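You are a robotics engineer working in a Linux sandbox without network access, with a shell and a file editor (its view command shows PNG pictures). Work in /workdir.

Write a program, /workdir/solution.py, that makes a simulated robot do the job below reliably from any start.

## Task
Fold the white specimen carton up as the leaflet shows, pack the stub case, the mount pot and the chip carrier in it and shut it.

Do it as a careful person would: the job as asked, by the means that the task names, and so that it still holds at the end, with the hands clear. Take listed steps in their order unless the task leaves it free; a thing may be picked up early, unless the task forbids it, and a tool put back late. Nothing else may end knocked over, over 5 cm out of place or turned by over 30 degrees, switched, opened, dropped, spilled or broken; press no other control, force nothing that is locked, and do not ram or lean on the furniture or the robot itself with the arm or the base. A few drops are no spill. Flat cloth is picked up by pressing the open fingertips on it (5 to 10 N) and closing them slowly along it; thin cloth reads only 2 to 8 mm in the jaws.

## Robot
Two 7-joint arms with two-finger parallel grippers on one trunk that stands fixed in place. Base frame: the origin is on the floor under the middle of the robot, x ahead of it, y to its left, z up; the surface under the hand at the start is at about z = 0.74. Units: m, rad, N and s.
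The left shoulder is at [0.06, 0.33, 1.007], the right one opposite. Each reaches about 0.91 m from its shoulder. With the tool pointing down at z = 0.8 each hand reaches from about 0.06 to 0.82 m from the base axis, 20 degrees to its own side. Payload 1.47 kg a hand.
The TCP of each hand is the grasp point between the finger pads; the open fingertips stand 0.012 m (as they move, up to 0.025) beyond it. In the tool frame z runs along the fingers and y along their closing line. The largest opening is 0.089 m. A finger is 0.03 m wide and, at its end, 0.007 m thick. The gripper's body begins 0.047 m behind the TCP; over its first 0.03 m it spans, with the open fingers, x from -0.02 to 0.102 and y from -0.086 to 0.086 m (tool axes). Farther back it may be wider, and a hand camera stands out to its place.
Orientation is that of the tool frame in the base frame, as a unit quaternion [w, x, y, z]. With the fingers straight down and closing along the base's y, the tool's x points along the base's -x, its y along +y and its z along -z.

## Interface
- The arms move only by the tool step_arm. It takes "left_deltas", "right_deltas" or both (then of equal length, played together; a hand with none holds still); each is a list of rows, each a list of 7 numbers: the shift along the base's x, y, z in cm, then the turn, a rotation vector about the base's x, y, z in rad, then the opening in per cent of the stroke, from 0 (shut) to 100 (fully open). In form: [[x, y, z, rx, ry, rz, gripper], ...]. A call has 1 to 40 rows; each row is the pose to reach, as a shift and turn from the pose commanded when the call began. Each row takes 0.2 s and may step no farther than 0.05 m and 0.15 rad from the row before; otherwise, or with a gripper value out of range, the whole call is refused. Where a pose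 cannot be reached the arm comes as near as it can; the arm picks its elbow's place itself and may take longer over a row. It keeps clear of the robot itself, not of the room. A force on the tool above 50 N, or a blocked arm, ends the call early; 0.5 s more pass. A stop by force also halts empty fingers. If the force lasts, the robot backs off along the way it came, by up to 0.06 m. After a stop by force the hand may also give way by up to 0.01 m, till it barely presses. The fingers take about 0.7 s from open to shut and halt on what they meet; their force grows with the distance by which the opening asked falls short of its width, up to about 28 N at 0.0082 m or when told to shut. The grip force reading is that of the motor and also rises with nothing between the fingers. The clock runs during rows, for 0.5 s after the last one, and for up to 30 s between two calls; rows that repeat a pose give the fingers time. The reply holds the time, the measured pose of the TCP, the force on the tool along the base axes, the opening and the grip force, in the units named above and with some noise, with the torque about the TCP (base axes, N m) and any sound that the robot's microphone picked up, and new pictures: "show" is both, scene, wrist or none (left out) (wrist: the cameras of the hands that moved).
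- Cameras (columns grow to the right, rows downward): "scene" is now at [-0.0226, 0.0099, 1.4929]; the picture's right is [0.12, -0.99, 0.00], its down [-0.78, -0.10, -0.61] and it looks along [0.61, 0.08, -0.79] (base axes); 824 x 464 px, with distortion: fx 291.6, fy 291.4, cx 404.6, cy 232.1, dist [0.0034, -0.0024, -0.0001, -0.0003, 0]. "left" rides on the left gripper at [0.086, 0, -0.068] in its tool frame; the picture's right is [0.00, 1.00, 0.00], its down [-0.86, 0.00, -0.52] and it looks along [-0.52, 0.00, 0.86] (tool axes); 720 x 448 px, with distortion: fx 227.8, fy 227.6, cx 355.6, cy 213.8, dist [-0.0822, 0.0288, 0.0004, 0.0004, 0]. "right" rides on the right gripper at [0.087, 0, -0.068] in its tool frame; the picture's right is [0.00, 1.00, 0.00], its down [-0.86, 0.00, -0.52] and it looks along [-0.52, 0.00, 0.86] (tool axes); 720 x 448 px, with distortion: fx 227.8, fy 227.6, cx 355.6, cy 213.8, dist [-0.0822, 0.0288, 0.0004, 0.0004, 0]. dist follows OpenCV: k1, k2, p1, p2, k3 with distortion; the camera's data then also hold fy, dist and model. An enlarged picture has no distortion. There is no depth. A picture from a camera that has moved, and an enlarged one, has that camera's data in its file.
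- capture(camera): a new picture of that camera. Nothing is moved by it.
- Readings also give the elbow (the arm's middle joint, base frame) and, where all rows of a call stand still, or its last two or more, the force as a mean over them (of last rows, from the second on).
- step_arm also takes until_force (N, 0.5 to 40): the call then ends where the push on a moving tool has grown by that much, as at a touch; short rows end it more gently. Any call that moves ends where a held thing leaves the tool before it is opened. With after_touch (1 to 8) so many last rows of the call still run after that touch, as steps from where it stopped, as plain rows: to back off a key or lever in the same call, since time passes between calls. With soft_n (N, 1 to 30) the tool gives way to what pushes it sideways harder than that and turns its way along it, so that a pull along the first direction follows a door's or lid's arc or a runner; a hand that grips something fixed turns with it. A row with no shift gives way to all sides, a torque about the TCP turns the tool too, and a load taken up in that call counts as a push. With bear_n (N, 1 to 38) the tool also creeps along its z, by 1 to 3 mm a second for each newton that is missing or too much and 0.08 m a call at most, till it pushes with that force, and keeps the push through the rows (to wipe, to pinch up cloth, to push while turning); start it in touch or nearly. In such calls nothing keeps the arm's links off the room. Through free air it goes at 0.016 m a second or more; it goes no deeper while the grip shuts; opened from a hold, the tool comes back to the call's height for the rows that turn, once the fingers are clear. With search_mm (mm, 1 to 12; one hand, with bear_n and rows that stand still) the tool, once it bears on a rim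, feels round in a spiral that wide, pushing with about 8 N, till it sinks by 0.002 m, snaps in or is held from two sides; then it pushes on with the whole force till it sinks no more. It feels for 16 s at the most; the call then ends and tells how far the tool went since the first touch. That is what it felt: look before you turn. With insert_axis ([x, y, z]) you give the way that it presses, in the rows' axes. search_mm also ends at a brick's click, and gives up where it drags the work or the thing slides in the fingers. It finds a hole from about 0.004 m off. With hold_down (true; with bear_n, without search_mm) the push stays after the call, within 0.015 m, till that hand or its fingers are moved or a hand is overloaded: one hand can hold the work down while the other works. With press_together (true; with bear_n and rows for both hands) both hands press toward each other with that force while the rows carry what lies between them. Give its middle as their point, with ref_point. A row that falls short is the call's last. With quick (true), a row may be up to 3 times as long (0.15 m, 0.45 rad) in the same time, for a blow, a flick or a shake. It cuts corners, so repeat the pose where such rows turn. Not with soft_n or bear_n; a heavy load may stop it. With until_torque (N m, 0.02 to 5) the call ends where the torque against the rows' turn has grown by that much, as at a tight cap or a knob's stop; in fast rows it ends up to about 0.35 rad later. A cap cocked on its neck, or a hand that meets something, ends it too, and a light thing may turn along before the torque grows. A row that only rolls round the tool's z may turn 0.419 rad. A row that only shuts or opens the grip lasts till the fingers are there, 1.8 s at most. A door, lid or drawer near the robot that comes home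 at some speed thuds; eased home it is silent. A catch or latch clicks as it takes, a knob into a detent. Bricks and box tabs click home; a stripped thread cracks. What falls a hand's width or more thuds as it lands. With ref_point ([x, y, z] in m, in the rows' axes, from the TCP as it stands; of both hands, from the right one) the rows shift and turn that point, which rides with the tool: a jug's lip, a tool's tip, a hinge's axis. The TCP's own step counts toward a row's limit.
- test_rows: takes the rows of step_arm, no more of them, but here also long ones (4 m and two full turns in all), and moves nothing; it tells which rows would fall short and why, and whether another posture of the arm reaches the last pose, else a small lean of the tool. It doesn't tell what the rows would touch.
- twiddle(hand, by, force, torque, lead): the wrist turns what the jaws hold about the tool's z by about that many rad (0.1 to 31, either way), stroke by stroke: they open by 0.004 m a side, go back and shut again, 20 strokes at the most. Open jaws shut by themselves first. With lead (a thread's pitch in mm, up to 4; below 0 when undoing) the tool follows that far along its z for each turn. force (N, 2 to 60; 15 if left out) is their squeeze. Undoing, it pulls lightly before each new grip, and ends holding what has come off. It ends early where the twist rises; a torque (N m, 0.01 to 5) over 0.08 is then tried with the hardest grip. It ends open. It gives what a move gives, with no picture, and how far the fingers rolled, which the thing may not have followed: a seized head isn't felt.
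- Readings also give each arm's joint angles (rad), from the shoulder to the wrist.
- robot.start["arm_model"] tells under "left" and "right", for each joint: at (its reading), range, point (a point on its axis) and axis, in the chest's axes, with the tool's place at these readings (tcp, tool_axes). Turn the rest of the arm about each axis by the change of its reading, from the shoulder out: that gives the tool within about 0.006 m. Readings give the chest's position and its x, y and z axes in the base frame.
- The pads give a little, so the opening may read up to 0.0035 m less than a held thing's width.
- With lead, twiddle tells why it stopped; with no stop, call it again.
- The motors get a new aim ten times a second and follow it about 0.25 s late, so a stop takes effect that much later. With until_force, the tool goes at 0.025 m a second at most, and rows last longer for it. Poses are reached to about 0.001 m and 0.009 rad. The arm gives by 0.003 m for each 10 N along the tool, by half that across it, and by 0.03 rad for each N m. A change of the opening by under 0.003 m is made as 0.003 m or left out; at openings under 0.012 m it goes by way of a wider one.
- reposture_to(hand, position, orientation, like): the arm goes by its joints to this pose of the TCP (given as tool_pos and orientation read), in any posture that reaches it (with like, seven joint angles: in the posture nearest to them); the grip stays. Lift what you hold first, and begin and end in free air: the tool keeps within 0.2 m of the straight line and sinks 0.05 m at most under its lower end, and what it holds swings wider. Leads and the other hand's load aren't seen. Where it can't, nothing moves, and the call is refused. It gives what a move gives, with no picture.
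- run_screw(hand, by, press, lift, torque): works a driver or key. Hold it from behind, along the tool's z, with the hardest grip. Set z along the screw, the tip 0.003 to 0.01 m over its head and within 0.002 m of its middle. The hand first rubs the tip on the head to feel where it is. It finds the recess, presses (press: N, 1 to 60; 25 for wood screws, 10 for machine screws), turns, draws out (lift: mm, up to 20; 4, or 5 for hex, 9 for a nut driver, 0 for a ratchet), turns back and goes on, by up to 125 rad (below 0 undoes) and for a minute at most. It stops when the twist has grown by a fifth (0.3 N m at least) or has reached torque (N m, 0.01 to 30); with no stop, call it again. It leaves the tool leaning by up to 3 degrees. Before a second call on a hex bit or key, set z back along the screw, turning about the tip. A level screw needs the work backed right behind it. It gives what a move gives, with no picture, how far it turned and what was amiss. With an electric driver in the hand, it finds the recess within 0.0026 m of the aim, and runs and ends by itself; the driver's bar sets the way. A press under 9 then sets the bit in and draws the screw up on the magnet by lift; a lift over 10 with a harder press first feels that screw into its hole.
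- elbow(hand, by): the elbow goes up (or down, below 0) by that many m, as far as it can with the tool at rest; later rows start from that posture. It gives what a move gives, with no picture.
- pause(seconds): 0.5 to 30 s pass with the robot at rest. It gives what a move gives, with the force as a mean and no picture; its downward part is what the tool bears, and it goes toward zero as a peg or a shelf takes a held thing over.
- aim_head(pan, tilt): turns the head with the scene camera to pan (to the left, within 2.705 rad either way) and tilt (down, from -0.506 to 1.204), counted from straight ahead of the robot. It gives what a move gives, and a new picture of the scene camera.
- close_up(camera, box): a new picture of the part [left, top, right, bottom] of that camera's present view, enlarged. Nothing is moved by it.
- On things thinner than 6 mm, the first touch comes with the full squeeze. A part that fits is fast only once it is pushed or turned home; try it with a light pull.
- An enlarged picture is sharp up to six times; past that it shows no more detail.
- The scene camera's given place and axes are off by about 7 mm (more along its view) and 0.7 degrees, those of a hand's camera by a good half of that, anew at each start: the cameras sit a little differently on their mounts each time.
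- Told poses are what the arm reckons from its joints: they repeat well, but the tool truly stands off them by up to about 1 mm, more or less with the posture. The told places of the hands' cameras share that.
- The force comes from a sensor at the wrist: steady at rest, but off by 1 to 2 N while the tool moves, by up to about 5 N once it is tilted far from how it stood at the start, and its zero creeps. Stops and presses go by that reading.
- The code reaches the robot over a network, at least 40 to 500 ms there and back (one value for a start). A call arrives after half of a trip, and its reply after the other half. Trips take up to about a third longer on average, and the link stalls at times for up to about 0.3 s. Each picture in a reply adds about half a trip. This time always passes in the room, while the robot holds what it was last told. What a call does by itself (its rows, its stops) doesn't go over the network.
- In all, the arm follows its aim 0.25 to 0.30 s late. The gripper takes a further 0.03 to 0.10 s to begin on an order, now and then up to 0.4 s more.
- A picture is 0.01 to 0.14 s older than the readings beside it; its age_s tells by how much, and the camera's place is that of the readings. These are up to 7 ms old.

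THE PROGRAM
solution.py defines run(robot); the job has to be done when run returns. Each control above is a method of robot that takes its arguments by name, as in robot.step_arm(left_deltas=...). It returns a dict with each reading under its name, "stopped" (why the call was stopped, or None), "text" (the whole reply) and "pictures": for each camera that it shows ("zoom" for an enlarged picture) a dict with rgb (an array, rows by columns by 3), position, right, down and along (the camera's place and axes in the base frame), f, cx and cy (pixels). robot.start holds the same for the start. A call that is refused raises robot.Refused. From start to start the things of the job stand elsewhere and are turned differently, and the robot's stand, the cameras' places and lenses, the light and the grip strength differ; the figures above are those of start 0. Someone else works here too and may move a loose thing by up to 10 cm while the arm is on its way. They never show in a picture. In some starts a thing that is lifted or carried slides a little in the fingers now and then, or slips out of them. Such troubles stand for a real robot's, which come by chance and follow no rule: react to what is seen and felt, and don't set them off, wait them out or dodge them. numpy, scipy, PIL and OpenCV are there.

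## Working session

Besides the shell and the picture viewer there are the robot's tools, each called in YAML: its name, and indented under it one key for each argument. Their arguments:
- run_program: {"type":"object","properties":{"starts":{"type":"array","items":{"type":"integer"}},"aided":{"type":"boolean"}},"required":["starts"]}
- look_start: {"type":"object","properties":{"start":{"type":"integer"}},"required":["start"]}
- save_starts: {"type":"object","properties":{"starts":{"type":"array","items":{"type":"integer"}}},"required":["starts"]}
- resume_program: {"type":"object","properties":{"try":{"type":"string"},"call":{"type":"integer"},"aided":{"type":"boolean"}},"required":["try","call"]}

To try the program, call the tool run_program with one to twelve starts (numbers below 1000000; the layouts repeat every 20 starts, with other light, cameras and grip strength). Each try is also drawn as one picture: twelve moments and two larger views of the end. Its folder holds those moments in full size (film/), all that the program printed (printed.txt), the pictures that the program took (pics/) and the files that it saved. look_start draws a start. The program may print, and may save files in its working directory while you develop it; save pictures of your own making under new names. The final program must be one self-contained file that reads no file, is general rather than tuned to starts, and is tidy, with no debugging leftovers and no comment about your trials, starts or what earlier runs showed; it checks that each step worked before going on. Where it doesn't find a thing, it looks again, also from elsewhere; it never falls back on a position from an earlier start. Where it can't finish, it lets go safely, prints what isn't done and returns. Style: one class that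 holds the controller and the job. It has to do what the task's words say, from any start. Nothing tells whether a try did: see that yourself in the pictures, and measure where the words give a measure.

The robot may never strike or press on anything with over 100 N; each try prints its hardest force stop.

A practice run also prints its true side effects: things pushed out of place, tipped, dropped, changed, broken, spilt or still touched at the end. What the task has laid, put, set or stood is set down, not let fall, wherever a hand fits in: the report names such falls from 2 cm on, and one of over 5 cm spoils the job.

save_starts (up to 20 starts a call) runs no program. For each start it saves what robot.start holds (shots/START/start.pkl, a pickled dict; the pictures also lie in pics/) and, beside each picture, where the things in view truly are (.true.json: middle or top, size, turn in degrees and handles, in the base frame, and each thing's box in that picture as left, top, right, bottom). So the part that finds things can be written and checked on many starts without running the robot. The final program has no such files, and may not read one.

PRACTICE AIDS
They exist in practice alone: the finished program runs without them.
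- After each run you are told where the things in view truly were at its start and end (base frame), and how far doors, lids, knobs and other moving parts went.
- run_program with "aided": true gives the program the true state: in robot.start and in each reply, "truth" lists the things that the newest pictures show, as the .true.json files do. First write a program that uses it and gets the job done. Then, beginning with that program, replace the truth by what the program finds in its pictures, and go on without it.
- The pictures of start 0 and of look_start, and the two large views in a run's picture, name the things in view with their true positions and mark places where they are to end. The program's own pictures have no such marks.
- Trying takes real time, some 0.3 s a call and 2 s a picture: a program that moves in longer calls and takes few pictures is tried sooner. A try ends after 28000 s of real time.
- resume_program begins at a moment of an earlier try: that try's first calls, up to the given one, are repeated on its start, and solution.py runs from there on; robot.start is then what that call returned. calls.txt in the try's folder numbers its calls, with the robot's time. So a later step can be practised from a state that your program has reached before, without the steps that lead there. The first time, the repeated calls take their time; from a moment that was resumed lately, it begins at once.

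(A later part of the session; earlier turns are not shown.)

```bash
cd /workdir; cat src/c_see.py
```

```text
    # ------------------------------------------------------------------ pictures

    def look(self, camera, at=None):
        """A picture, enlarged round the points `at` if given, with maps of the table's wood and of white card."""
        if at is None:
            view = self.call('capture', camera=camera)['pictures'][camera]
        else:
            pixels = self.project(self.last[camera], at)
            size = np.array(self.last[camera]['red'].shape[::-1])
            half = size / 2 * np.clip((np.ptp(pixels, axis=0) / size).max(), 0.2, 0.9)
            middle = np.clip((pixels.min(0) + pixels.max(0)) / 2, half + 1, size - half - 1)
            box = np.r_[middle - half, middle + half].astype(int).tolist()
            view = self.call('close_up', camera=camera, box=box)['pictures']['zoom']
        rgb = cv2.GaussianBlur(view['rgb'].astype(np.float32), (0, 0), 0.7)
        red, green, blue = np.moveaxis(rgb, -1, 0)
        ratio = cv2.blur(blue, (5, 5)) / cv2.blur(red + 1, (5, 5))
        wood = float(np.percentile(ratio[red > 50], 7 if at is None else 20))
        table = (abs(ratio / wood - 1.02) < 0.15) & (red > 40) & (abs(green / (red + 1) / wood ** 0.45 - 1) < 0.15)
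        view = {'fy': view['f'], 'dist': np.zeros(5), **view, 'camera': camera, 'rgb': rgb, 'red': red.copy(),
                'wood': wood, 'table': np.float32(table), 'card': np.maximum(blue / wood - red, 0) / 0.48}
        if at is None:
            self.last[camera] = view
        return view

    def camera_frame(self, view):
        """The camera's place and axes, corrected for how it really sits on its mount."""
        mount = self.mounts[view['camera']]
        axes = np.array([view['right'], view['down'], view['along']])
        shift, spin = mount.reshape(2, 3) @ (np.eye(3) if view['camera'] == 'scene' else axes)
        return 1000 * np.array(view['position']) + shift, axes @ turn(spin, 1)

    def project(self, view, world):
        eye, axes = self.camera_frame(view)
        x, y, depth = np.moveaxis((world - eye) @ axes.T, -1, 0)
        x, y = np.array([x, y]) / np.maximum(depth, np.hypot(x, y) / 4)
        k1, k2, p1, p2, _ = view['dist']
        r2 = x * x + y * y
        scale = 1 + k1 * r2 + k2 * r2 * r2 + 2 * p1 * y + 2 * p2 * x
        return np.stack([view['cx'] + view['f'] * (x * scale + p2 * r2),
                         view['cy'] + view['fy'] * (y * scale + p1 * r2)], -1)

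    @staticmethod
    def sample(image, pixels):
        return cv2.remap(image, pixels.astype(np.float32), None, cv2.INTER_LINEAR, borderValue=0)

    def top_view(self, view, image, corner, size, step, z=0.0):
        """The image as it lies on the level `z` above the table; rows run along the base's x."""
        grid = np.moveaxis(np.mgrid[0:size[0]:step, 0:size[1]:step, 0:1][..., 0], 0, -1)
        return self.sample(image, self.project(view, grid + point(corner, self.origin[2] + z)))

    # ------------------------------------------------------------------ the carton in pictures

    def frames(self):
        """For each panel, the rotation and shift from the flat blank to where it is now."""
        frames = {None: (self.axes, self.origin)}
        for name, (parent, hinge, out, _) in PANELS.items():
            rotation, shift = frames[parent]
            if self.angles[name]:
                bend, hinge = turn([out[1], -out[0], 0], self.angles[name]), point(hinge, CARD / 2)
                rotation, shift = rotation @ bend, shift + rotation @ (hinge - bend @ hinge)
            frames[name] = rotation, shift
        return frames

    def outline(self, view, names=PANELS):
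        """Points round the panels' faces that are turned to the camera, and points just beyond them."""
        frames, eye = self.frames(), self.camera_frame(view)[0]
        found = []
        for name in names:
            rotation, shift = frames[name]
            face = CARD * UP * ((eye - shift) @ rotation[:, 2] > CARD / 2)
            found.append((RIMS[name] + face) @ rotation.T + shift)
        return np.concatenate(found, axis=1)

    def profiles(self, view, points, reach):
        """Across each outline point: its pixel, the way out, and how clearly card ends at each offset."""
        pixels, along, beyond = self.project(view, points)
        normals = (along - pixels)[:, ::-1] * [1, -1]
        normals *= np.sign(((beyond - pixels) * normals).sum(1))[:, None]
        normals /= np.linalg.norm(normals, axis=1)[:, None] + 1e-9
        lines = pixels[:, None] + np.arange(-reach - 2, reach + 3)[:, None] * normals[:, None]
        card, red = self.sample(view['card'], lines), self.sample(view['red'], lines)
        inside, outside = card[:, :-4], card[:, 4:]
        steps = (inside - outside) / (inside + 8) * (inside > np.maximum(0.6 * red[:, :-4], 30))
        lit = self.sample(view['red'], pixels[:, None] + (reach + np.array([[3], [6], [9]])) * normals[:, None])
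        return pixels, normals, steps * (lit.max(1, keepdims=True) > 0.35 * inside), card[:, 1:-3] - card[:, 3:-1]

    def edges(self, view, reach):
        """Match the model's visible edges in a picture. Also returns how many of them could be expected."""
        points = self.outline(view)
        pixels, normals, steps, slopes = self.profiles(view, points, reach)
        owner = np.repeat(np.arange(1, len(PANELS) + 1), [RIMS[name].shape[1] for name in PANELS])
        eye = self.camera_frame(view)[0]
        drawn = np.zeros(view['card'].shape, np.uint8)
        for index in sorted(set(owner), key=lambda index: (
                points[0, owner == index, 2].max() > self.origin[2] + 15,
                -np.linalg.norm(points[0, owner == index].mean(0) - eye))):
            cv2.fillPoly(drawn, [np.round(pixels[owner == index]).astype(np.int32)], int(index))
        inner, outer = (cv2.remap(drawn, (pixels + offset * normals)[None].astype(np.float32), None,
                                  cv2.INTER_NEAREST)[0] for offset in (-1.5, 4))
        usable = (inner == owner) & ((outer == 0) | (points[0, :, 2] > self.origin[2] + 15))
        strength = slopes * (steps > 0.45) / (1 + (np.arange(-reach, reach + 1) / reach) ** 2)
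        best = np.clip(strength.argmax(1), 1, 2 * reach - 1)
        before, peak, after = (slopes[np.arange(len(best)), best + shift] for shift in (-1, 0, 1))
        offsets = best - reach + 0.5 * (after - before) / np.maximum(2 * peak - before - after, 1e-3)
        matched = usable & (strength.max(1) > 0) & (peak >= np.maximum(before, after))
        expected = usable & (outer == 0) & (self.sample(view['table'], (pixels + 5 * normals)[None])[0] > 0.9)
        return np.flatnonzero(matched), (pixels + offsets[:, None] * normals)[matched], normals[matched], expected

    def fit(self, views, reaches=(12, 6, 3, 2), cameras=(), freedom=30.0):
        """Adjust the carton's place, its loose folds and these cameras' mounts to the pictures; tell how well."""
        loose = sorted(self.loose)
        start = np.concatenate([self.origin[:2], [self.yaw], [self.angles[name] for name in loose]]
                               + [self.mounts[camera] for camera in cameras])
        spread = np.array([freedom, freedom, freedom / 3] + [8] * len(loose) + [5, 5, 5, 0.5, 0.5, 0.5] * len(cameras))

        def misses(change, matches):
            state = start + spread * change
            self.origin[:2], self.yaw = state[:2], state[2]
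            self.angles.update(zip(loose, state[3:]))
            self.mounts.update(zip(cameras, state[3 + len(loose):].reshape(-1, 6)))
            return [((self.project(view, self.outline(view)[0, index]) - targets) * normals).sum(1)
                    for view, (index, targets, normals, _) in zip(views, matches)]

        change = np.zeros(len(start))
        for reach in reaches:
            matches = [self.edges(view, reach) for view in views]
            for _ in range(3):
                errors = np.concatenate(misses(change, matches))
                slopes = np.transpose([(np.concatenate(misses(change + 0.002 * unit, matches)) - errors) / 0.002
                                       for unit in np.eye(len(start))])
                weighted = slopes.T * 0.3 / (1 + (errors / (0.25 * reach)) ** 2)
                change = change - np.linalg.solve(weighted @ slopes + np.eye(len(start)), weighted @ errors + change)
            misses(change, matches)
        return self.agreement(views)

    def agreement(self, views):
        """How much of the outline is seen, against how much lies on bare table, across or along the carton."""
        found, missed = np.zeros(2), np.zeros(2)
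        for view in views:
            points = self.outline(view)
            pixels, normals, _, _ = self.profiles(view, points, 0)
            index, targets, _, expected = self.edges(view, 8)
            errors = np.full(len(pixels), np.inf)
            errors[index] = np.linalg.norm(pixels[index] - targets, axis=1)
            scale = view['f'] / np.linalg.norm(points[0] - self.camera_frame(view)[0], axis=1)
            seen = errors < np.maximum(1.5, 3 * scale)
            bare = self.sample(view['table'], (pixels - 3 * normals)[None])[0] > 0.5
            ways = np.abs((points[1] - points[0]) @ self.axes[:, :2]) > 0.7
            found += ways[expected & seen].sum(0)
            missed += ways[expected & bare & ~seen].sum(0)
        return (found / np.maximum(found + missed, 15)).min()

    def fold_angle(self, views, name):
        """Try the whole range of one fold against the pictures and keep the angle that fits best."""
        scores = {}
        moved = [name] + [other for other in PANELS if PANELS[other][0] == name and not self.angles[other]]
        for angle in range(-10, 125):
            self.angles[name] = float(angle)
            scores[angle] = sum(np.clip(self.profiles(view, self.outline(view, moved), 0)[2], 0, None).sum()
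                                for view in views)
        self.angles[name] = float(max(scores, key=scores.get))
        return self.angles[name]

    def search(self, view):
        """Slide and turn the carton's silhouette over a top view of the whole work place."""
        (corner, _, step), half = MAP, 88
        card = self.top_view(view, np.clip(view['card'] / (view['red'] + 25), 0.3, 0.75), *MAP)
        eye, best = self.camera_frame(view)[0], (-np.inf,)
        for self.yaw in range(-180, 180, 3):
            shape = np.zeros((2 * half + 1, 2 * half + 1), np.float32)
            for name in PANELS:
                rays = self.outline(view, [name])[0] - eye
                ground = eye + rays * (self.origin[2] - eye[2]) / rays[:, 2:] - self.origin
                cv2.fillPoly(shape, [np.round(ground[:, 1::-1] / step + half).astype(np.int32)], 1)
            ring = cv2.dilate(shape, np.ones((11, 11))) - shape
            _, score, _, (column, row) = cv2.minMaxLoc(
                cv2.matchTemplate(card, shape / shape.sum() - ring / ring.sum(), cv2.TM_CCORR))
            best = max(best, (score, self.yaw, row + half, column + half))
        self.yaw, self.origin[:2] = best[1], corner + step * np.array(best[2:])

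    def locate(self, reaches=(12, 6, 3, 2)):
        """Find the carton again, from the head and from the hands that are over it."""
        views = [self.look(hand) for hand in (LEFT, RIGHT) if not self.parked(hand)] + [self.look('scene')]
        before = self.origin.copy(), self.yaw, dict(self.angles)
        for _ in range(4):
            start = self.origin.copy()
            quality = self.fit(views, reaches)
            if np.linalg.norm(self.origin - start) < 6:
                break
            reaches = reaches[-4:]
        if quality < 0.55 and self.agreement(views[-1:]) < 0.8:
            self.origin, self.yaw, self.angles = before
            raise RuntimeError('the carton is not where it was')

    # ------------------------------------------------------------------ the table and the items in pictures

    def map_table(self, view):
        """Map how far each place lies inside the table's edge, and how far from what else stands on it."""
        red = self.top_view(view, view['red'], *MAP)
        wood = self.top_view(view, view['table'], *MAP) > 0.5
        wood &= red > 0.62 * np.percentile(red[wood], 85)
        wood = cv2.morphologyEx(wood.astype(np.uint8), cv2.MORPH_OPEN, np.ones((3, 3)))
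        _, labels, sizes, _ = cv2.connectedComponentsWithStats(wood)
        table = np.zeros_like(wood)
        corners = cv2.boxPoints(cv2.minAreaRect(cv2.findNonZero(np.uint8(wood & (sizes[labels, 4] > 1000)))))
        cv2.fillConvexPoly(table, np.round(corners).astype(np.int32), 1)
        shapes = [self.outline(view, [name])[0] for name in PANELS]
        shapes += [self.solid(name, place, self.stances[name]) for name, place in self.places.items()]
        drawn = np.zeros_like(view['red'])
        for shape in shapes:
            cv2.fillConvexPoly(drawn, cv2.convexHull(np.round(self.project(view, shape)).astype(np.int32)), 1)
        known = cv2.dilate(self.top_view(view, drawn, *MAP), np.ones((7, 7))) > 0.5
        things = np.uint8(cv2.erode(table, np.ones((21, 21))) & (1 - wood) & ~known)
        things = cv2.morphologyEx(things, cv2.MORPH_OPEN, np.ones((7, 7)))
        middle = cv2.erode(table, np.ones((75, 75)))  # grown again with round corners, as corners may be cut off
        outside, self.room = (MAP[2] * cv2.distanceTransform(1 - mask, cv2.DIST_L2, 5) for mask in (middle, things))
        self.support = 37 * MAP[2] - outside

    def on_map(self, chart, world):
        cells = (np.asarray(world)[..., 1::-1] - MAP[0][::-1]) / MAP[2]
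        return self.sample(chart, cells.reshape(len(cells), -1, 2)).reshape(cells.shape[:-1])

    def clearance(self, world, but=None):
        """How far these points are from the items and from what else stands on the table."""
        room = self.on_map(self.room, world)
        for name, place in self.places.items():
            if name != but:
                radius = ITEMS[name][1]
                local = np.abs((world[..., :2] - place[:2]) @ turn(UP, place[2])[:2, :2])
                beyond = np.maximum(local - self.size(name)[:2] + radius, 0)
                room = np.minimum(room, np.linalg.norm(beyond, axis=-1) - radius)
        return room

    def size(self, name):
        """Half an item's extent as it stands: across the fingers, between them, and upright."""
        return np.take(ITEMS[name][0], self.stances[name])

    def solid(self, name, place, stance):
        """Points round the two faces of an item that stands at x, y and turn."""
        half, radius, _ = ITEMS[name]
        ring = np.sign(COMPASS) * np.subtract(half[:2], radius) + radius * COMPASS
        points = np.vstack([np.insert(ring, 2, z, axis=1) for z in (-half[2], half[2])])[:, stance]
        return point(place, self.origin[2] + half[stance[2]]) + points @ turn(UP, place[2]).T

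    @staticmethod
    def coloured(view, name):
        """Where a picture has an item's colour."""
        red, green, blue = np.moveaxis(view['rgb'] / [1, view['wood'] ** 0.45, view['wood']], -1, 0)
        tint = 2.7 * green - 1.7 * red - blue  # zero for wood and for white, so a gloss does not hide it
        return np.float32({'stub case': (blue > 2 * red + 10) & (blue > 1.4 * green),
                           'mount pot': (tint > 0.22 * red + 8) & (blue < red) & (green < 1.35 * red),
                           'chip carrier': (tint > 0.5 * red + 8) & (green > 1.42 * red + 5) & (blue < 1.3 * green),
                           }[name])

    def spot(self, view, name, near=None):
        """Note an item's x, y, turn and stance, from its colour and white label. Tells whether it is seen."""
        corner, size = (np.array([150, -650]), (850, 1150)) if near is None else (near[:2] - 170, (340, 340))
        level = ITEMS[name][0][2]
        mask = np.uint8(self.top_view(view, self.coloured(view, name), corner, size, 1, level) > 0.4)
        mask = cv2.morphologyEx(mask, cv2.MORPH_CLOSE, np.ones((9, 9)))
        eye = self.camera_frame(view)[0]
        blur = 0.6 + 0.7 * (eye[2] - self.origin[2]) / view['f']

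        def misses(place, stance, extent):
            rays = self.solid(name, place, stance) - eye
            seen = eye[:2] + rays[:, :2] * (self.origin[2] + level - eye[2]) / rays[:, 2:]
            return np.r_[(seen @ COMPASS.T).max(0) + place[3] - extent, 3 * (place[3] + blur)]

        def genuine(place):
            """An item shows its label; one that has fallen need not, if nothing stood there before."""
            top = point(place, self.origin[2] + 2 * level)
            pixels = self.project(view, top + 9 * np.insert(COMPASS, 2, 0, axis=1))[None]
            whiteness = self.sample(view['card'], pixels) / (self.sample(view['red'], pixels) + 8)
            return np.percentile(whiteness, 75) > 0.7 or name in self.fallen and self.on_map(self.room, [top])[0] > 10

        fits = []
        for contour in cv2.findContours(mask, cv2.RETR_EXTERNAL, cv2.CHAIN_APPROX_SIMPLE)[0]:
            hull = cv2.convexHull(contour)
            if 750 < cv2.contourArea(hull) < 12000:
                hull = corner + hull[:, 0, ::-1]
                for stance, yaw in product((FLAT, *ON_EDGE) if name in self.fallen else [FLAT], (10, 55, 100, 145)):
                    fit = least_squares(misses, [*hull.mean(0), yaw, 0], x_scale=[1, 1, 2, 1],
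                                        args=(stance, (hull @ COMPASS.T).max(0)))
                    fits.append((np.sqrt(np.mean(fit.fun ** 2)) + 0.3 * (stance != FLAT), stance, fit.x[:3]))
        self.debug = [(fit[2], fit[0], fit[1]) for fit in fits]
        fits = [fit for fit in fits if fit[0] < blur + (2.3 if name in self.fallen else 1) and genuine(fit[2])]
        if fits:
            _, self.stances[name], self.places[name] = min(fits, key=lambda fit: fit[0])
        return bool(fits)
```

```bash
cd /workdir; cat src/e_pack.py; cat src/f_job.py
```

```text
    # ------------------------------------------------------------------ packing

    def seek(self, name):
        """Look for an item all over the table, enlarged and then from above the carton."""
        self.survey()
        for hand, y, camera in ((LEFT, 180, NEAR), (RIGHT, -80, NEAR), (RIGHT, 0, FAR)):
            if name not in self.places:
                self.travel(hand, (40, y), tool(camera, (-10, 0)), z=200)
                self.spot(self.look(hand), name)
                self.park(hand)
        if name not in self.places:
            raise RuntimeError(f'the {name} is not seen')

    def grip_height(self, name):
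        return max(7, self.size(name)[2] - 8)

    def grip_spot(self, name):
        """Where the fingers take an item: at its middle, or a little aside if a wall of the carton is too near."""
        xy = self.to_carton(point(self.places[name]))[:2]
        axis = np.abs(xy).argmax()
        beyond = abs(xy[axis]) - (81, 76)[axis]
        xy[axis] += np.sign(xy[axis] * beyond) * max(0, 21 - abs(beyond))
        return xy

    def choose_grasp(self, name, hands=(LEFT, RIGHT)):
        """The hand, rotation and lean toward the camera that take an item best, and the room they leave."""
        place, (half_length, half_width, _) = self.places[name], self.size(name)
        tip = point(self.grip_spot(name), self.grip_height(name))
        fingers = np.array([(x, sign * y, 0) for x in (-15, 0, 15) for y in (half_width + 5, half_width + 17)
                            for sign in (1, -1)])
        options = []
        for spin in range(0, 360, 180 if half_length != half_width else 15 if half_width == ITEMS[name][1] else 90):
            camera = turn(UP, place[2] - self.yaw + spin)[:2, 0]
            for lean, tilt in product(range(-24, 25, 4), (0, -3, 3, -6, 6)):
                rotation = tool(camera, lean * camera + tilt * camera[::-1] * [-1, 1])
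                low, high = tip + fingers @ rotation.T, tip + HULL @ rotation.T
                gaps = np.r_[self.clearance(self.to_world(low), name), np.abs(np.abs(low[:, :2]).max(1) - 79) - 4,
                             self.on_map(self.room, self.to_world(high)),
                             np.maximum(np.abs(high[:, 0]) - 85, high[:, 2] - 52)]
                for hand in hands:
                    away = np.linalg.norm(self.from_shoulder(hand, place))
                    if camera @ EASY[hand] > -0.3:
                        options.append((np.maximum(0, 8 - gaps).max() * 10 + abs(lean) + 4 * abs(tilt) + away / 15
                                        - 5 * camera @ EASY[hand], hand, rotation, lean, gaps.min()))
        for _, hand, rotation, lean, room in sorted(options, key=lambda option: option[0]):
            ends = self.pose(tip, rotation, 2 * half_width), self.holding(name, hand, lean, ITEMS[name][2], 0)
            if all(self.reaches(hand, end) for end in ends):
                return hand, rotation, lean, room
        raise RuntimeError(f'the {name} is out of reach')

    def holding(self, name, hand, lean, xy, height):
        """The pose in which a hand holds an item square to the carton, this high over a spot."""
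        camera, width = np.array(EASY[hand]), 2 * self.size(name)[1]
        tip = point(xy, self.grip_height(name) + height)
        position, rotation, _ = self.pose(tip, tool(camera, lean * camera), width)
        return position, rotation, width - 9

    def pick(self, name, hand):
        """Come over an item, following it if it has been moved, and lift it a little. Returns the hand's lean."""
        def over(z, spare=11, share=1.0):
            """Over the item, or only that share of the way from the carton to it."""
            return self.pose(point(share * self.grip_spot(name), z), rotation, 2 * self.size(name)[1] + spare)

        z, share = 120, 1
        for _ in range(7):
            rotation = self.choose_grasp(name, [hand])[1]
            self.move(hand, [self.shifted(hand, UP * max(0, z - self.tip(hand)[2])), over(z, share=share)], step=25)
            before = self.places[name]
            seen = self.spot(self.look(hand), name, before)
            still = seen and np.linalg.norm((self.places[name] - before)[:2]) < 8
            self.note('seen %s' % np.round(self.places[name] - before)[:2])
            top, bottom = 2 * self.size(name)[2], self.grip_height(name)
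            if still and z < 120:
                break
            if not seen and share < 1:
                raise RuntimeError(f'the {name} is not where it was')
            z, share = (top + 37, 1) if still else (120, 1) if seen else (135, 0.7)
        else:
            raise RuntimeError(f'the {name} does not stay in one place')
        _, rotation, lean, _ = self.choose_grasp(name, [hand])
        self.move(hand, [over(top + 37), over(top + 11)], step=10)
        if self.move(hand, [over(bottom)], until_force=8):
            raise RuntimeError(f'the fingers do not get round the {name}')
        position, facing, width = over(bottom, 0)
        self.move(hand, [(position, facing, opening) for opening in (width, width - 9, width - 9, width - 9)])
        self.note('gripped')
        if not self.grips(name, hand):
            self.move(hand, [over(bottom)] * 3)
            raise RuntimeError(f'the {name} is not in the fingers')
        self.held = name, hand, self.shifted(hand, UP * HIGH)
        self.carry(name, hand, [self.shifted(hand, UP * LOW)], step=10)
        return lean

    def grips(self, name, hand):
        return abs(self.opening(hand) - 2 * self.size(name)[1] + 1) < 5

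    def carry(self, name, hand, way, step=20.0, **options):
        self.move(hand, way, step, **options)
        if not self.grips(name, hand):
            self.fallen.add(name)
            raise RuntimeError(f'the {name} has slipped out')

    def set_down(self, name, hand):
        """Lower the item in the hand till it stands, and leave it there."""
        self.carry(name, hand, [self.shifted(hand, UP * (3 - self.tip(hand)[2]))], until_force=5)
        self.note('down')
        self.held = None
        self.move(hand, [self.shifted(hand, opening=2 * self.size(name)[1] + 8)] * 3)
        self.move(hand, [self.shifted(hand, UP * rise) for rise in (25, 100 - self.tip(hand)[2])], step=12)

    def lay_flat(self, name, hand, lean, place):
        """Take an item that stood on edge at `place` to a free spot and tilt it over there, its label up."""
        view, (thickness, _, height), normal = self.last[hand], self.size(name), turn(UP, place[2])[:, 0]
        normal *= np.sign(normal @ self.aim[hand][1][:, 0])
        face = point(place, self.origin[2] + height) + thickness * normal + 8 * COMPASS @ [np.cross(UP, normal), UP]
        plain = self.sample(self.coloured(view, name), self.project(view, face)[None]).mean() > 0.75
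        tilt = 1 if plain else -1
        self.note('plain %d' % plain)
        spots = np.mgrid[150:191:20, -90:271:30, 0:1].reshape(3, -1).T
        costs = (np.linalg.norm(self.from_shoulder(hand, self.to_world(spots)), axis=1) / 10
                 - np.minimum(self.clearance(self.to_world(spots)), 70))
        for spot in spots[costs.argsort()] - tilt * height * point(EASY[hand]):
            way = self.holding(name, hand, lean, spot, HIGH), self.holding(name, hand, lean + 30 * tilt, spot, LOW)
            if all(self.reaches(hand, pose) for pose in way):
                self.carry(name, hand, [self.held[2], *way])
                return self.set_down(name, hand)
        raise RuntimeError(f'there is no room to lay the {name} flat')

    def put_in(self, name, hand, lean):
        """Carry an item low to the carton's side, lift it straight across that wall and set it in its place."""
        slot, here = ITEMS[name][2], self.tip(hand)
        beside = np.array([np.clip(here[0], -135, 135), slot[1], 0])
        if not self.reaches(hand, self.holding(name, hand, lean, beside, LOW)):
            beside = point(slot)
        if beside[0] == 135 and self.on_map(self.room, self.to_world(np.linspace(here, beside, 20))).min() > 50:
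            self.carry(name, hand, [self.holding(name, hand, lean, beside, LOW)])
        else:
            self.carry(name, hand, [self.held[2], self.holding(name, hand, lean, beside, HIGH)])
        self.note('beside')
        self.locate()
        self.carry(name, hand, [self.holding(name, hand, lean, xy, height) for xy, height in
                                ((beside, HIGH), (beside, HIGH), (slot, HIGH), (slot, HIGH), (slot, 35))])
        self.set_down(name, hand)
        self.fallen.discard(name)
        self.spot(self.look(hand), name, self.to_world(point(slot)))
        self.note('packed')

    def is_packed(self, name):
        """Whether an item has been set in its place, clear of where the lid's wings and flap will go."""
        points = self.to_carton(self.solid(name, self.places[name], FLAT))[:, :2]
        return (name not in self.fallen and np.abs(points - [0, 2]).max() < 69
                and np.linalg.norm(points.mean(0) - ITEMS[name][2]) < 12)

    def transfer(self, name):
        hand = self.choose_grasp(name)[0]
        self.park(OTHER[hand])
        self.travel(hand, ITEMS[name][2], tool(EASY[hand]), 2 * self.size(name)[1] + 11)
        self.locate()
        lean = self.pick(name, hand)
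        place = self.places.pop(name)
        if self.stances[name] == FLAT:
            self.put_in(name, hand, lean)
        else:
            self.lay_flat(name, hand, lean, place)

    def pack(self, name):
        """Pack an item, after its neighbour if that leaves the fingers no room."""
        for _ in range(6):
            if name not in self.places:
                self.seek(name)
            if self.is_packed(name):
                return
            neighbours = [other for other, place in self.places.items() if other != name
                          and np.linalg.norm((place - self.places[name])[:2]) < 85 and not self.is_packed(other)]
            self.transfer(neighbours[0] if neighbours and self.choose_grasp(name)[3] < 1 else name)
        raise RuntimeError(f'the {name} does not stay in its place')

    # ------------------------------------------------------------------ getting ready

    def find_carton(self):
        """Search the whole table with the arms aside, from other angles too if need be."""
        self.park()
        for pan in (0.0, 0.3, -0.3):
            self.call('aim_head', pan=pan, tilt=0.95)
            view = self.look('scene')
            self.search(view)
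            if self.fit([view], (6, 3, 2)) > 0.62:
                return view
        raise RuntimeError('the carton is not seen')

    def calibrate(self):
        """Feel the table's height, then learn from the flat blank how the cameras really sit."""
        self.travel(RIGHT, (0, 0), tool(BACK))
        self.move(RIGHT, [self.pose([0, 0, 35], tool(BACK))])
        if not self.touch(RIGHT, self.pose([0, 0, -35], tool(BACK)), 3):
            raise RuntimeError('the table is not felt')
        if abs(self.tip(RIGHT)[2] - CARD + 1) > 3:
            self.origin[2] += self.tip(RIGHT)[2] - CARD + 1
        self.note('table')
        views = []
        for camera in (BACK, FAR, FRONT):
            self.travel(RIGHT, (0, -100), tool(camera), z=120)
            self.travel(LEFT, (0, 230), tool(camera), z=120)
            views += [self.look(LEFT), self.look(RIGHT)]
        self.park()
        views.append(self.look('scene'))
        if self.fit(views, (24, 12, 6, 3, 2), (LEFT, RIGHT, 'scene')) < 0.85:
            self.mounts = {camera: np.zeros(6) for camera in self.mounts}
            raise RuntimeError('the pictures of the blank do not agree')

    def survey(self):
        """With the arms aside, find the items and map the table."""
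        self.park()
        view = self.look('scene')
        region = np.array([(self.origin[0] + x, y, self.origin[2]) for x in (-80, 340) for y in (-300, 340)])
        enlarged = self.look('scene', region)
        for name in ITEMS:
            self.spot(enlarged, name)
        if not self.fallen:
            self.map_table(view)

    def drawbacks(self, poses):
        """For poses (x, y, turn) of the carton: how badly it would lie for folding, and what it sweeps on the way."""
        def carried(points, poses):
            s, c = sincos(poses[:, 2:])
            return np.stack([poses[:, :1] + c * points[:, 0] - s * points[:, 1],
                             poses[:, 1:2] + s * points[:, 0] + c * points[:, 1]], -1)

        now = np.r_[self.origin[:2], self.yaw]
        rim = np.vstack([points[0, ::8, :2] for points in RIMS.values()])
        overhang = np.maximum(0, 10 - self.on_map(self.support, carried(BEARING, poses))).max(1)
        edges = self.on_map(self.support, carried(LIFTED, poses))
        snagging = (np.clip(np.minimum(edges + 10, 24 - edges), 0, 6) + 0.4 * (edges < 0)).max(1)
        crowding = np.maximum(0, 14 - self.clearance(carried(np.vstack([WORK_ROOM, rim]), poses))).max(1)
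        sweeping = np.max([np.maximum(0, 2 - self.clearance(carried(rim, now + u * (poses - now)))).max(1)
                           for u in (0.15, 0.3, 0.45, 0.6, 0.8)], axis=0)
        stretch = (np.abs((poses - [440, -95, 0]) / [85, 55, 8]) ** 3).sum(1)
        return overhang / 3 + snagging + (crowding / 5) ** 2 + stretch + sweeping / 3

    def drag(self, goal):
        """Slide the carton over the table with a finger of each hand pressed on it."""
        rotation = tool(FAR)
        left = max(range(150, 241, 15),
                   key=lambda y: y + 9 * min(15, self.on_map(self.support, self.to_world([[0, y, 0]]))[0]))
        spots = {LEFT: (0, left), RIGHT: (0, -160 if self.angles['front'] < 10 else -20)}
        for hand, spot in spots.items():
            self.travel(hand, spot, rotation)
        self.locate()
        for hand, spot in spots.items():
            self.move(hand, [self.pose(point(spot, 12), rotation)])
            self.touch(hand, self.pose(point(spot, -5), rotation))
        push = dict(bear_n=18, insert_axis=[0, 0, -1])
        self.move_both({hand: self.stay(hand, 5) for hand in spots}, **push)
        tips, ways = {hand: self.tip(hand) for hand in spots}, {hand: [] for hand in spots}
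        way = goal - np.r_[self.origin[:2], self.yaw]
        beyond = 1 + 4 / max(4, np.linalg.norm(way * [1, 1, 3.5]))  # the fingers give, so the carton lags
        for *self.origin[:2], self.yaw in goal + np.outer(np.r_[np.linspace(0, beyond, 25)[1:], beyond] - 1, way):
            for hand in spots:
                ways[hand].append(self.pose(tips[hand], rotation))
        self.move_both(ways, **push)
        self.move_both({hand: [self.shifted(hand, rise * UP) for rise in (15, 110)] for hand in spots}, step=12)
        self.note('dragged')
        self.locate((40, 24, 12, 6, 3, 2))

    def lay_out(self):
        """Bring the carton to where it lies well on the table with room round it, in reach of both hands."""
        poses = np.mgrid[330:561:5, -170:-15:8, -9:10:3].reshape(3, -1).T.astype(float)
        for _ in range(3):
            costs = self.drawbacks(np.vstack([poses, np.r_[self.origin[:2], self.yaw]]))
            self.note('costs %.1f %.1f %s' % (costs[-1], costs.min(), poses[costs[:-1].argmin()]))
            if costs[-1] < costs.min() + 1.5:
                break
            self.drag(poses[costs.argmin()])

    def get_ready(self):
        self.find_carton()
        self.calibrate()
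        self.survey()
        self.lay_out()

    # ------------------------------------------------------------------ the job

    def let_go(self):
        """Put back what is held and take the hands away, last the one that holds the carton down."""
        with suppress(RuntimeError, self.robot.Refused):
            if self.held and self.grips(*self.held[:2]):
                name, hand, lifted = self.held
                self.move(hand, [self.shifted(hand, UP * (lifted[0] - self.aim[hand][0])), lifted], step=20)
                self.set_down(name, hand)
            self.held = None
            for hand in sorted((LEFT, RIGHT), key=self.pressing.__contains__):
                if hand in self.pressing:
                    self.release(hand)
                elif self.opening(hand) > self.aim[hand][2] + 2:
                    self.move(hand, [self.shifted(hand, opening=min(STROKE, self.opening(hand) + 20))] * 3)
                self.park(hand)

    def attempt(self, title, step, *arguments):
        """Do a step. After a mishap, let go, find the carton anew and try again."""
        for count in range(7 if step == self.pack else 4):
            try:
                if count and self.room is not None:
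                    self.places.clear()
                    self.find_carton()
                    self.survey()
                    if step not in (self.pack, self.shut_lid):
                        self.lay_out()
                step(*arguments)
                return True
            except Exception as trouble:
                print(f'{title}: {trouble}')
                self.note('FAILED %s' % trouble)
                self.let_go()
        return False

    def run(self):
        steps = [('find the blank and lay it out', self.get_ready),
                 *((f'fold the {name}', self.fold_flap, name) for name in ('far side', 'near side')),
                 *((f'fold the {end} ears', self.fold_ears, end) for end in ('front', 'back')),
                 ('roll the front wall over and lock its tabs', self.fold_front),
                 *((f"fold the lid's {name}", self.fold_flap, name) for name in ('far wing', 'near wing', 'flap')),
                 *((f'pack the {name}', self.pack, name) for name in ITEMS),
                 ('shut the lid', self.shut_lid)]
        while steps and self.attempt(*steps[0]):
            del steps[0]
        self.let_go()
        print('Not done: ' + '; '.join(step[0] for step in steps) if steps else 'The carton is packed and shut.')


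def run(robot):
    CartonJob(robot).run()
```

```bash
cd /workdir; ls runs/072_start53017/pics | grep png | tail -70 | tr '\n' ' '; echo; cat dev/t13.py; cat dev/mont.py; cat dev/t12.py; cat src/a_model.py
```

```text
308_right.png 314_left.png 315_right.png 316_scene.png 321_left.png 322_right.png 323_scene.png 333_right.png 336_left.png 337_right.png 343_left.png 344_scene.png 346_left.png 348_left.png 354_left.png 355_scene.png 360_left.png 363_left.png 364_scene.png 366_left.png 368_left.png 370_scene.png 371_scene.png 372_scene.png 373_zoom.png 375_left.png 376_scene.png 378_left.png 380_left.png 382_scene.png 383_scene.png 384_scene.png 385_zoom.png 387_left.png 388_scene.png 390_left.png 392_left.png 394_scene.png 395_scene.png 396_scene.png 397_zoom.png 399_left.png 400_scene.png 402_left.png 404_left.png 406_scene.png 407_scene.png 408_scene.png 409_zoom.png 411_left.png 412_scene.png 414_left.png 416_left.png 418_left.png 420_scene.png 421_scene.png 422_scene.png 423_zoom.png 425_left.png 426_scene.png 428_left.png 430_left.png 432_scene.png 433_scene.png 434_scene.png 435_zoom.png 437_left.png 438_scene.png 440_left.png 442_left.png 
import sys,pickle,cv2,numpy as np
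sys.path.insert(0,'/workdir')
import solution as S
from rec import *
def job(r):
    class R:
        start=pickle.load(open('/workdir/shots/0/start.pkl','rb'))
    j=S.CartonJob(R); j.origin,j.yaw,j.angles=r['est']; j.mounts=r['mounts']; j.places=r['places']
    views=[]
    for k,p in r['pics'].items():
        c=k.strip("'"); c='scene' if c=='zoom' else c
        j.call=lambda *a,p=p,c=c,**kw:{'pictures':{c:p}}
        views.append(j.look(c))
    return j,views
if __name__=='__main__':
    r=load('/workdir/runs/%s/rec%03d.pkl'%(sys.argv[1],int(sys.argv[2]))); j,views=job(r); ims=[]
    for v in views:
        points=j.outline(v); pixels,normals,_,_=j.profiles(v,points,0); index,targets,_,expected=j.edges(v,8)
        e=np.full(len(pixels),np.inf); e[index]=np.linalg.norm(pixels[index]-targets,axis=1)
        scale=v['f']/np.linalg.norm(points[0]-j.camera_frame(v)[0],axis=1); seen=e<np.maximum(1.5,3*scale)
        bare=j.sample(v['table'],(pixels-3*normals)[None])[0]>0.5
        im=np.ascontiguousarray(v['rgb'].clip(0,255).astype(np.uint8))
        for p,a,b,c in zip(pixels,expected,seen,bare):
            if abs(p).max()<2000: cv2.circle(im,tuple(np.round(p).astype(int).tolist()),1,(0,255,0) if a and b else (255,0,0) if a and c else (0,0,255),-1)
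        ims.append((v['camera']+' %.2f'%j.agreement([v]),im))
    print(j.agreement(views)); sheet(ims,2,720)
import sys,glob
from PIL import Image,ImageDraw
def mont(fs,out,cols=2,w=800):
    ims=[Image.open(f).convert('RGB') for f in fs]
    h=int(w*0.58)
    rows=(len(ims)+cols-1)//cols
    W=Image.new('RGB',(cols*w,rows*h))
    for i,(f,im) in enumerate(zip(fs,ims)):
        k=min(w/im.width,h/im.height); im=im.resize((int(im.width*k),int(im.height*k)),Image.LANCZOS)
        ImageDraw.Draw(im).text((4,4),'/'.join(f.split('/')[-3::2]),fill=(255,255,0))
        W.paste(im,((i%cols)*w,(i//cols)*h))
    W.save(out)
if __name__=='__main__':
    cols=int(sys.argv[1]); w=int(sys.argv[2]); mont(sys.argv[3:],'/tmp/m.png',cols,w)
from off import *
for run,ns in (('062_start19',(25,27,30,32,33,34)),('061_start19',(5,7,8,23,25,26,41,46))):
  for n in ns:
    r=load('/workdir/runs/%s/rec%03d.pkl'%(run,n)); s=Off(); s.load(r); s.fallen=set(ITEMS); s.room=np.full((325,375),100,np.float32)
    for k,v in zip(r['pics'],s.views(r)):
        if k.startswith('scene'): continue
        for name in ITEMS:
            T=r['truth'][name]; pl=np.r_[1000*np.array(T['centre'][:2]),T['yaw']]
            if name not in r['fresh'] or (T['tilt']<5 and k!='zoom'): continue
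            t=time.process_time(); ok=s.spot(v,name); t=time.process_time()-t
            near=[d for d in s.debug if np.linalg.norm(d[0][:2]-pl[:2])<30]; far=[d for d in s.debug if np.linalg.norm(d[0][:2]-pl[:2])>=30]
            print(run[:3],n,k,name[:4],'tilt',T['tilt'],ok,s.stances[name][2] if ok else '',(s.places[name]-[*pl[:2],0]).round(1) if ok else '','rms',[round(min([d[1] for d in near if d[2]==st],default=-1),1).__float__() for st in(FLAT,*ON_EDGE)],'other',round(float(min([d[1] for d in far],default=-1)),1),'%.1fs'%t)
def mirrored(half):
    return half + [(-x, y) for x, y in reversed(half)]


def rim(outline):
    """Points every 4 mm round an outline, the same a little farther along it, and a little outside it."""
    rows = []
    for start, end in zip(np.array(outline), np.roll(outline, -1, axis=0)):
        length = np.linalg.norm(end - start)
        dx, dy = (end - start) / length
        count = max(1, round(length / 4))
        for x, y in start + np.outer(np.arange(0.5, count) / count, end - start):
            rows.append([(x, y, 0), (x + dx, y + dy, 0), (x + dy, y - dx, 0)])
    return np.swapaxes(rows, 0, 1)


# The blank's panels, parents first: parent, a point of the hinge, the way the panel runs from it, outline.
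PANELS = {
    'base': (None, (0, 0), BACK, mirrored([(81.5, -81.7), (81.5, 81.7)])),
    'front': ('base', (0, -81.7), FRONT, mirrored([(83.6, -130), (83.6, -81.7)])),
    'top': ('front', (0, -130), FRONT, mirrored([(79.5, -136), (79.5, -130)])),
    'inner': ('top', (0, -136), FRONT, mirrored([(27, -183.6), (30, -186.5), (60, -186.5), (63, -183.6),
                                                 (76.4, -183.6), (79.2, -136)])),
    'back': ('base', (0, 81.7), BACK, mirrored([(81.8, 81.7), (81.8, 130)])),
    'lid': ('back', (0, 130), BACK, mirrored([(77.7, 130), (77.7, 283)])),
    'flap': ('lid', (0, 283), BACK, mirrored([(72.3, 283), (60.7, 322)])),
}
for _side, _sign in (('far', 1), ('near', -1)):
    for _name, _parent, (_x, _y), _out, _outline in (
            ('side', 'base', (81.5, 0), (_sign, 0), [(81.5, -78), (130.4, -78), (130.4, 78), (81.5, 78)]),
            ('front ear', _side + ' side', (106, -78), FRONT,
             [(85.2, -139), (118.6, -139), (128.3, -118.5), (128.3, -78), (85.2, -78)]),
            ('back ear', _side + ' side', (106, 78), BACK,
             [(85, 78), (128, 78), (128, 113), (118.2, 133), (85, 133)]),
            ('wing', 'lid', (77, 220), (_sign, 0),
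             [(77.7, 135.3), (85, 137), (92, 141.3), (101, 150.8), (110, 164.5), (117.2, 179.5), (117.2, 259.8),
              (77.7, 275.7)])):
        PANELS[f'{_side} {_name}'] = (_parent, (_sign * _x, _y), _out,
                                      [(_sign * x, y) for x, y in _outline[::_sign]])
RIMS = {name: rim(panel[3]) for name, panel in PANELS.items()}

# How a flap is folded: its length, the hand that folds it, that hand's camera side and its lean at the end, the
# angle it is bent to and the least it may rest at, and the other hand's spot, camera side and lean as it holds.
# The wings rest square, to drop in by themselves; the lid's flap stays springy, to keep the lid shut.
FLAPS = {'far side': (49, RIGHT, BACK, 0, 151, 45, (-49.5, 0), FRONT, (-12, 25)),
         'near side': (49, LEFT, FRONT, 20, 151, 45, (49.5, 0), BACK, (0, -25)),
         'far wing': (40, LEFT, FRONT, 0, 182, 84, (-66, 220), BACK, (-15, -20)),
         'near wing': (40, RIGHT, BACK, 25, 182, 84, (55, 220), FRONT, (0, 25)),
         'flap': (39, LEFT, FAR, 25, 148, 45, (0, 142), FAR, (0, -8))}

# Angles of the folds with the front wall sprung back or locked, and with the lid shut or sprung back.
UNLOCKED = {'front': 55, 'top': 42, 'inner': 62}
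LOCKED = {'front': 89.5, 'top': 91, 'inner': 88, 'far side': 89.3, 'near side': 89.3,
          'far front ear': 90, 'near front ear': 90}
SHUT = {'back': 88, 'lid': 92, 'flap': 86}
SPRUNG = {'back': 52, 'lid': 53, 'flap': 64}

# Things to pack, in order: half their length, width and height, their corner radius and their place in the carton.
ITEMS = {'stub case': ((36, 22, 10), 3, (-34, 2)), 'mount pot': ((21, 21, 10.5), 21, (34, 30)),
         'chip carrier': ((22, 22, 9), 3, (34, -26))}

# Ways for an item to stand: which of its axes lies across the fingers, between them, and upright.
FLAT, ON_EDGE = (0, 1, 2), ((2, 0, 1), (2, 1, 0))
COMPASS = np.array([(np.cos(angle), np.sin(angle)) for angle in np.radians(np.arange(5, 360, 10))])

# The part of the base frame's x and y that is mapped: corner, size and cell.
MAP = np.array([-150, -750]), (1300, 1500), 4

# Points of the carton that have to lie on the table; edges that are lifted, and so have to lie well on it or well
# over its rim; and points round the carton where the fingers need room.
BEARING = np.array([(-100, -78), (-100, 78), (-90, 220), (0, 335), (0, -200)])
LIFTED = np.array([(-130, -15), (-130, 15), (-117, 205), (-117, 235)])
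WORK_ROOM = np.array([(140, y) for y in range(-139, 140, 20)] + [(161, y) for y in (-15, 0, 15)]
                     + [(147, y) for y in (205, 220, 235)]
                     + [(117, 180), (117, 260), (78, 283), (60, 322), (0, 355), (0, -215), (80, -184)])

# Corners of the gripper's body, its camera and its drive, from the fingertips along the tool's axes.
HULL = np.array([(x, sign * y, -height) for sign in (1, -1)
                 for x, y, height in ((-20, 86, 67), (25, 86, 67), (108, 25, 83), (-65, 35, 107))])
```

View /workdir/runs/072_start53017/film.png

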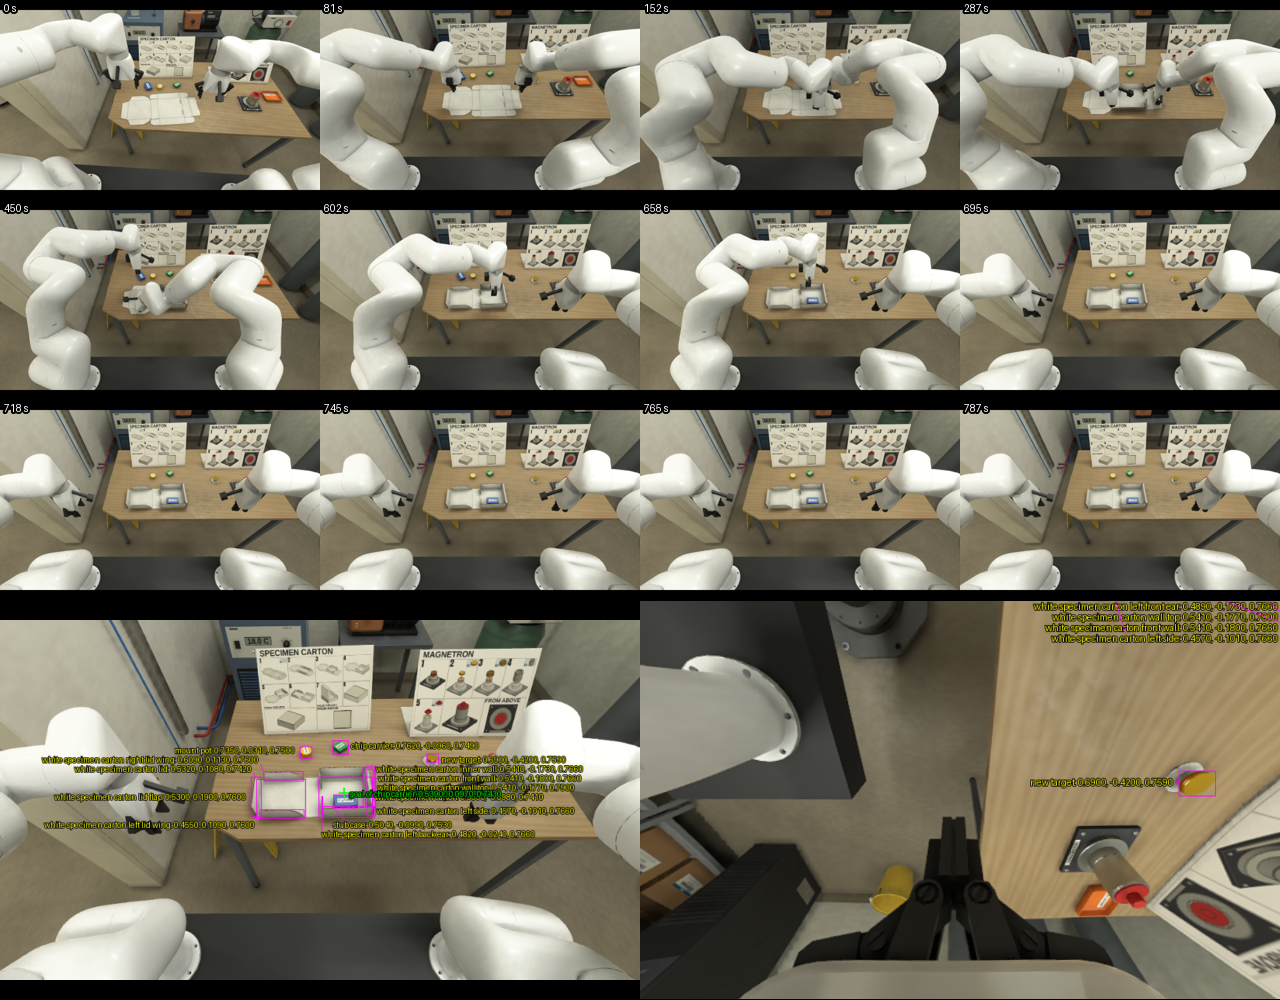

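```bash
cd /workdir; p=runs/072_start53017/pics; python3 dev/mont.py 2 720 $p/366_left.png $p/368_left.png $p/414_left.png $p/416_left.png $p/418_left.png $p/373_zoom.png; cat $p/366_left.json; cat dev/off.py; cat dev/t11.py; cat dev/rec.py
```

```text
{"position": [0.7661, -0.0354, 0.9597], "right": [-0.9062, -0.4227, -0.0004], "down": [-0.3893, 0.8341, 0.3908], "along": [-0.1649, 0.3543, -0.9205], "f": 227.8, "cx": 355.6, "cy": 213.8, "fy": 227.6, "dist": [-0.0822, 0.0288, 0.0004, 0.0004, 0], "model": "radial", "age_s": 0.03}import sys,subprocess,pickle,numpy as np,cv2,time
from rec import *
src=''
h=open('/workdir/src/a_head.py').read(); i=h.index('def turn(')
src=h[:i]+open('/workdir/src/a_model.py').read()+h[i:]
import os
for f in('b_ctrl.py','c_see.py','d_fold.py','e_pack.py','f_job.py'):
    if os.path.exists('/workdir/src/'+f): src+=open('/workdir/src/'+f).read()
exec(compile(src,'sol','exec'))
class Rb: start=pickle.load(open('/workdir/shots/0/start.pkl','rb'))
class Off(CartonJob):
    def __init__(s): CartonJob.__init__(s,Rb)
    def call(s,c,camera,box=None): return {'pictures':{camera:s.pic,'zoom':s.pic}}
    def note(s,*a): pass
    def views(s,r,cams=None):
        V=[]
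        for c,s.pic in r['pics'].items():
            c=c.strip("'")
            if not cams or c in cams: V.append(s.look('scene',s.to_world([[0,0,0],[9,9,9]])) if c=='zoom' else s.look(c))
        return V
    def load(s,r,before=False):
        s.mounts=dict(r['mounts']); e=r['before'] if before else r['est']; s.origin=e[0].copy(); s.yaw=e[1]; s.angles=dict(e[2]); s.loose=set(r['before'][3]); s.places=dict(r['places'])
    def err(s,p): return np.r_[(s.origin[:2]-p[:2])@s.axes[:2,:2],s.yaw-p[2]]
    def draw(s,v,k=2,reach=3):
        im=cv2.resize(v['rgb'].astype(np.uint8),None,fx=k,fy=k,interpolation=cv2.INTER_CUBIC); idx,t,n,ex=s.edges(v,reach); px=s.project(v,s.outline(v)[0])
        for j,p in enumerate(px):
            if ex[j] or j in idx: cv2.circle(im,tuple(np.round((p+.5)*k-.5).astype(int).tolist()),1,(0,255,0) if j in idx else (255,0,0),-1)
        return im
np.set_printoptions(precision=2,suppress=True,linewidth=200)
if __name__=='__main__':
    for n,P in PANELS.items():
        o=np.array(P[3]); print(n,np.sign((o[:,0]*np.roll(o[:,1],-1)-o[:,1]*np.roll(o[:,0],-1)).sum()),end='; ')
from off import *
from multiprocessing import Pool
def one(f):
    r=pickle.load(open(f,'rb'))
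    if r['tag']!='spot': return []
    r=load(f); s=Off(); s.load(r); out=[]
    for k,v in zip(r['pics'],s.views(r)):
        if k.startswith('scene'): continue
        for n in ITEMS:
            if n not in r['fresh']: continue
            T=r['truth'][n]; pl=np.r_[1000*np.array(T['centre'][:2]),T['yaw']]
            eye=s.camera_frame(v)[0]; px=s.project(v,point(pl,760))
            if v['camera']!='scene' and np.linalg.norm(px-[355,180])>130: continue
            inside=np.abs(s.to_carton(point(pl))[:2]).max()<80
            ok=s.spot(v,n,None if v['camera']=='scene' else pl); m=180 if n[0]=='s' else 90
            e=np.r_[s.places[n][:2]-pl[:2],0 if n[0]=='m' else (s.places[n][2]-pl[2]+m/2)%m-m/2] if ok else None
            out.append((n,v['camera']=='scene',inside,f[14:-4],e,min([d[1] for d in s.debug],default=-1)))
    return out
with Pool(2) as p: R=sum(p.map(one,sorted(glob.glob('/workdir/runs/%s_*/rec*.pkl'%(sys.argv[1] if sys.argv[1:] else '05[45]')))),[])
for key in sorted({x[:3] for x in R}):
    L=[x for x in R if x[:3]==key]; E=np.array([x[4] for x in L if x[4] is not None]).reshape(-1,3)
    print(key,len(L),'rms',np.sqrt((E**2).mean(0)).round(1),'max',np.abs(E).max(0,initial=0).round(1),'fit %.1f'%np.median([x[5] for x in L]),'miss',[(x[3][2:].replace('start','').replace('rec0',''),round(float(x[5]),1)) for x in L if x[4] is None])
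for x in R:
    if x[4] is not None and np.abs(x[4][:2]).max()>6: print(x[0],x[1],x[2],x[3],x[4].round(),round(x[5],1))
import pickle,glob,cv2,numpy as np
def load(f):
    r=pickle.load(open(f,'rb'))
    for p in r['pics'].values(): p['rgb']=cv2.imdecode(p['rgb'],1)
    return r
def recs(run): return [load(f) for f in sorted(glob.glob('/workdir/runs/%s/rec*.pkl'%run))]
def sheet(ims,cols,w,out='/tmp/m.png'):
    h=int(w*448/720); rows=(len(ims)+cols-1)//cols; W=np.zeros((rows*h,cols*w,3),np.uint8)
    for i,(t,im) in enumerate(ims):
        im=cv2.resize(im,(w,h),interpolation=cv2.INTER_AREA); cv2.putText(im,t,(3,14),0,0.45,(255,255,0),1); W[i//cols*h:(i//cols+1)*h,i%cols*w:(i%cols+1)*w]=im
    cv2.imwrite(out,W[...,::-1])
```

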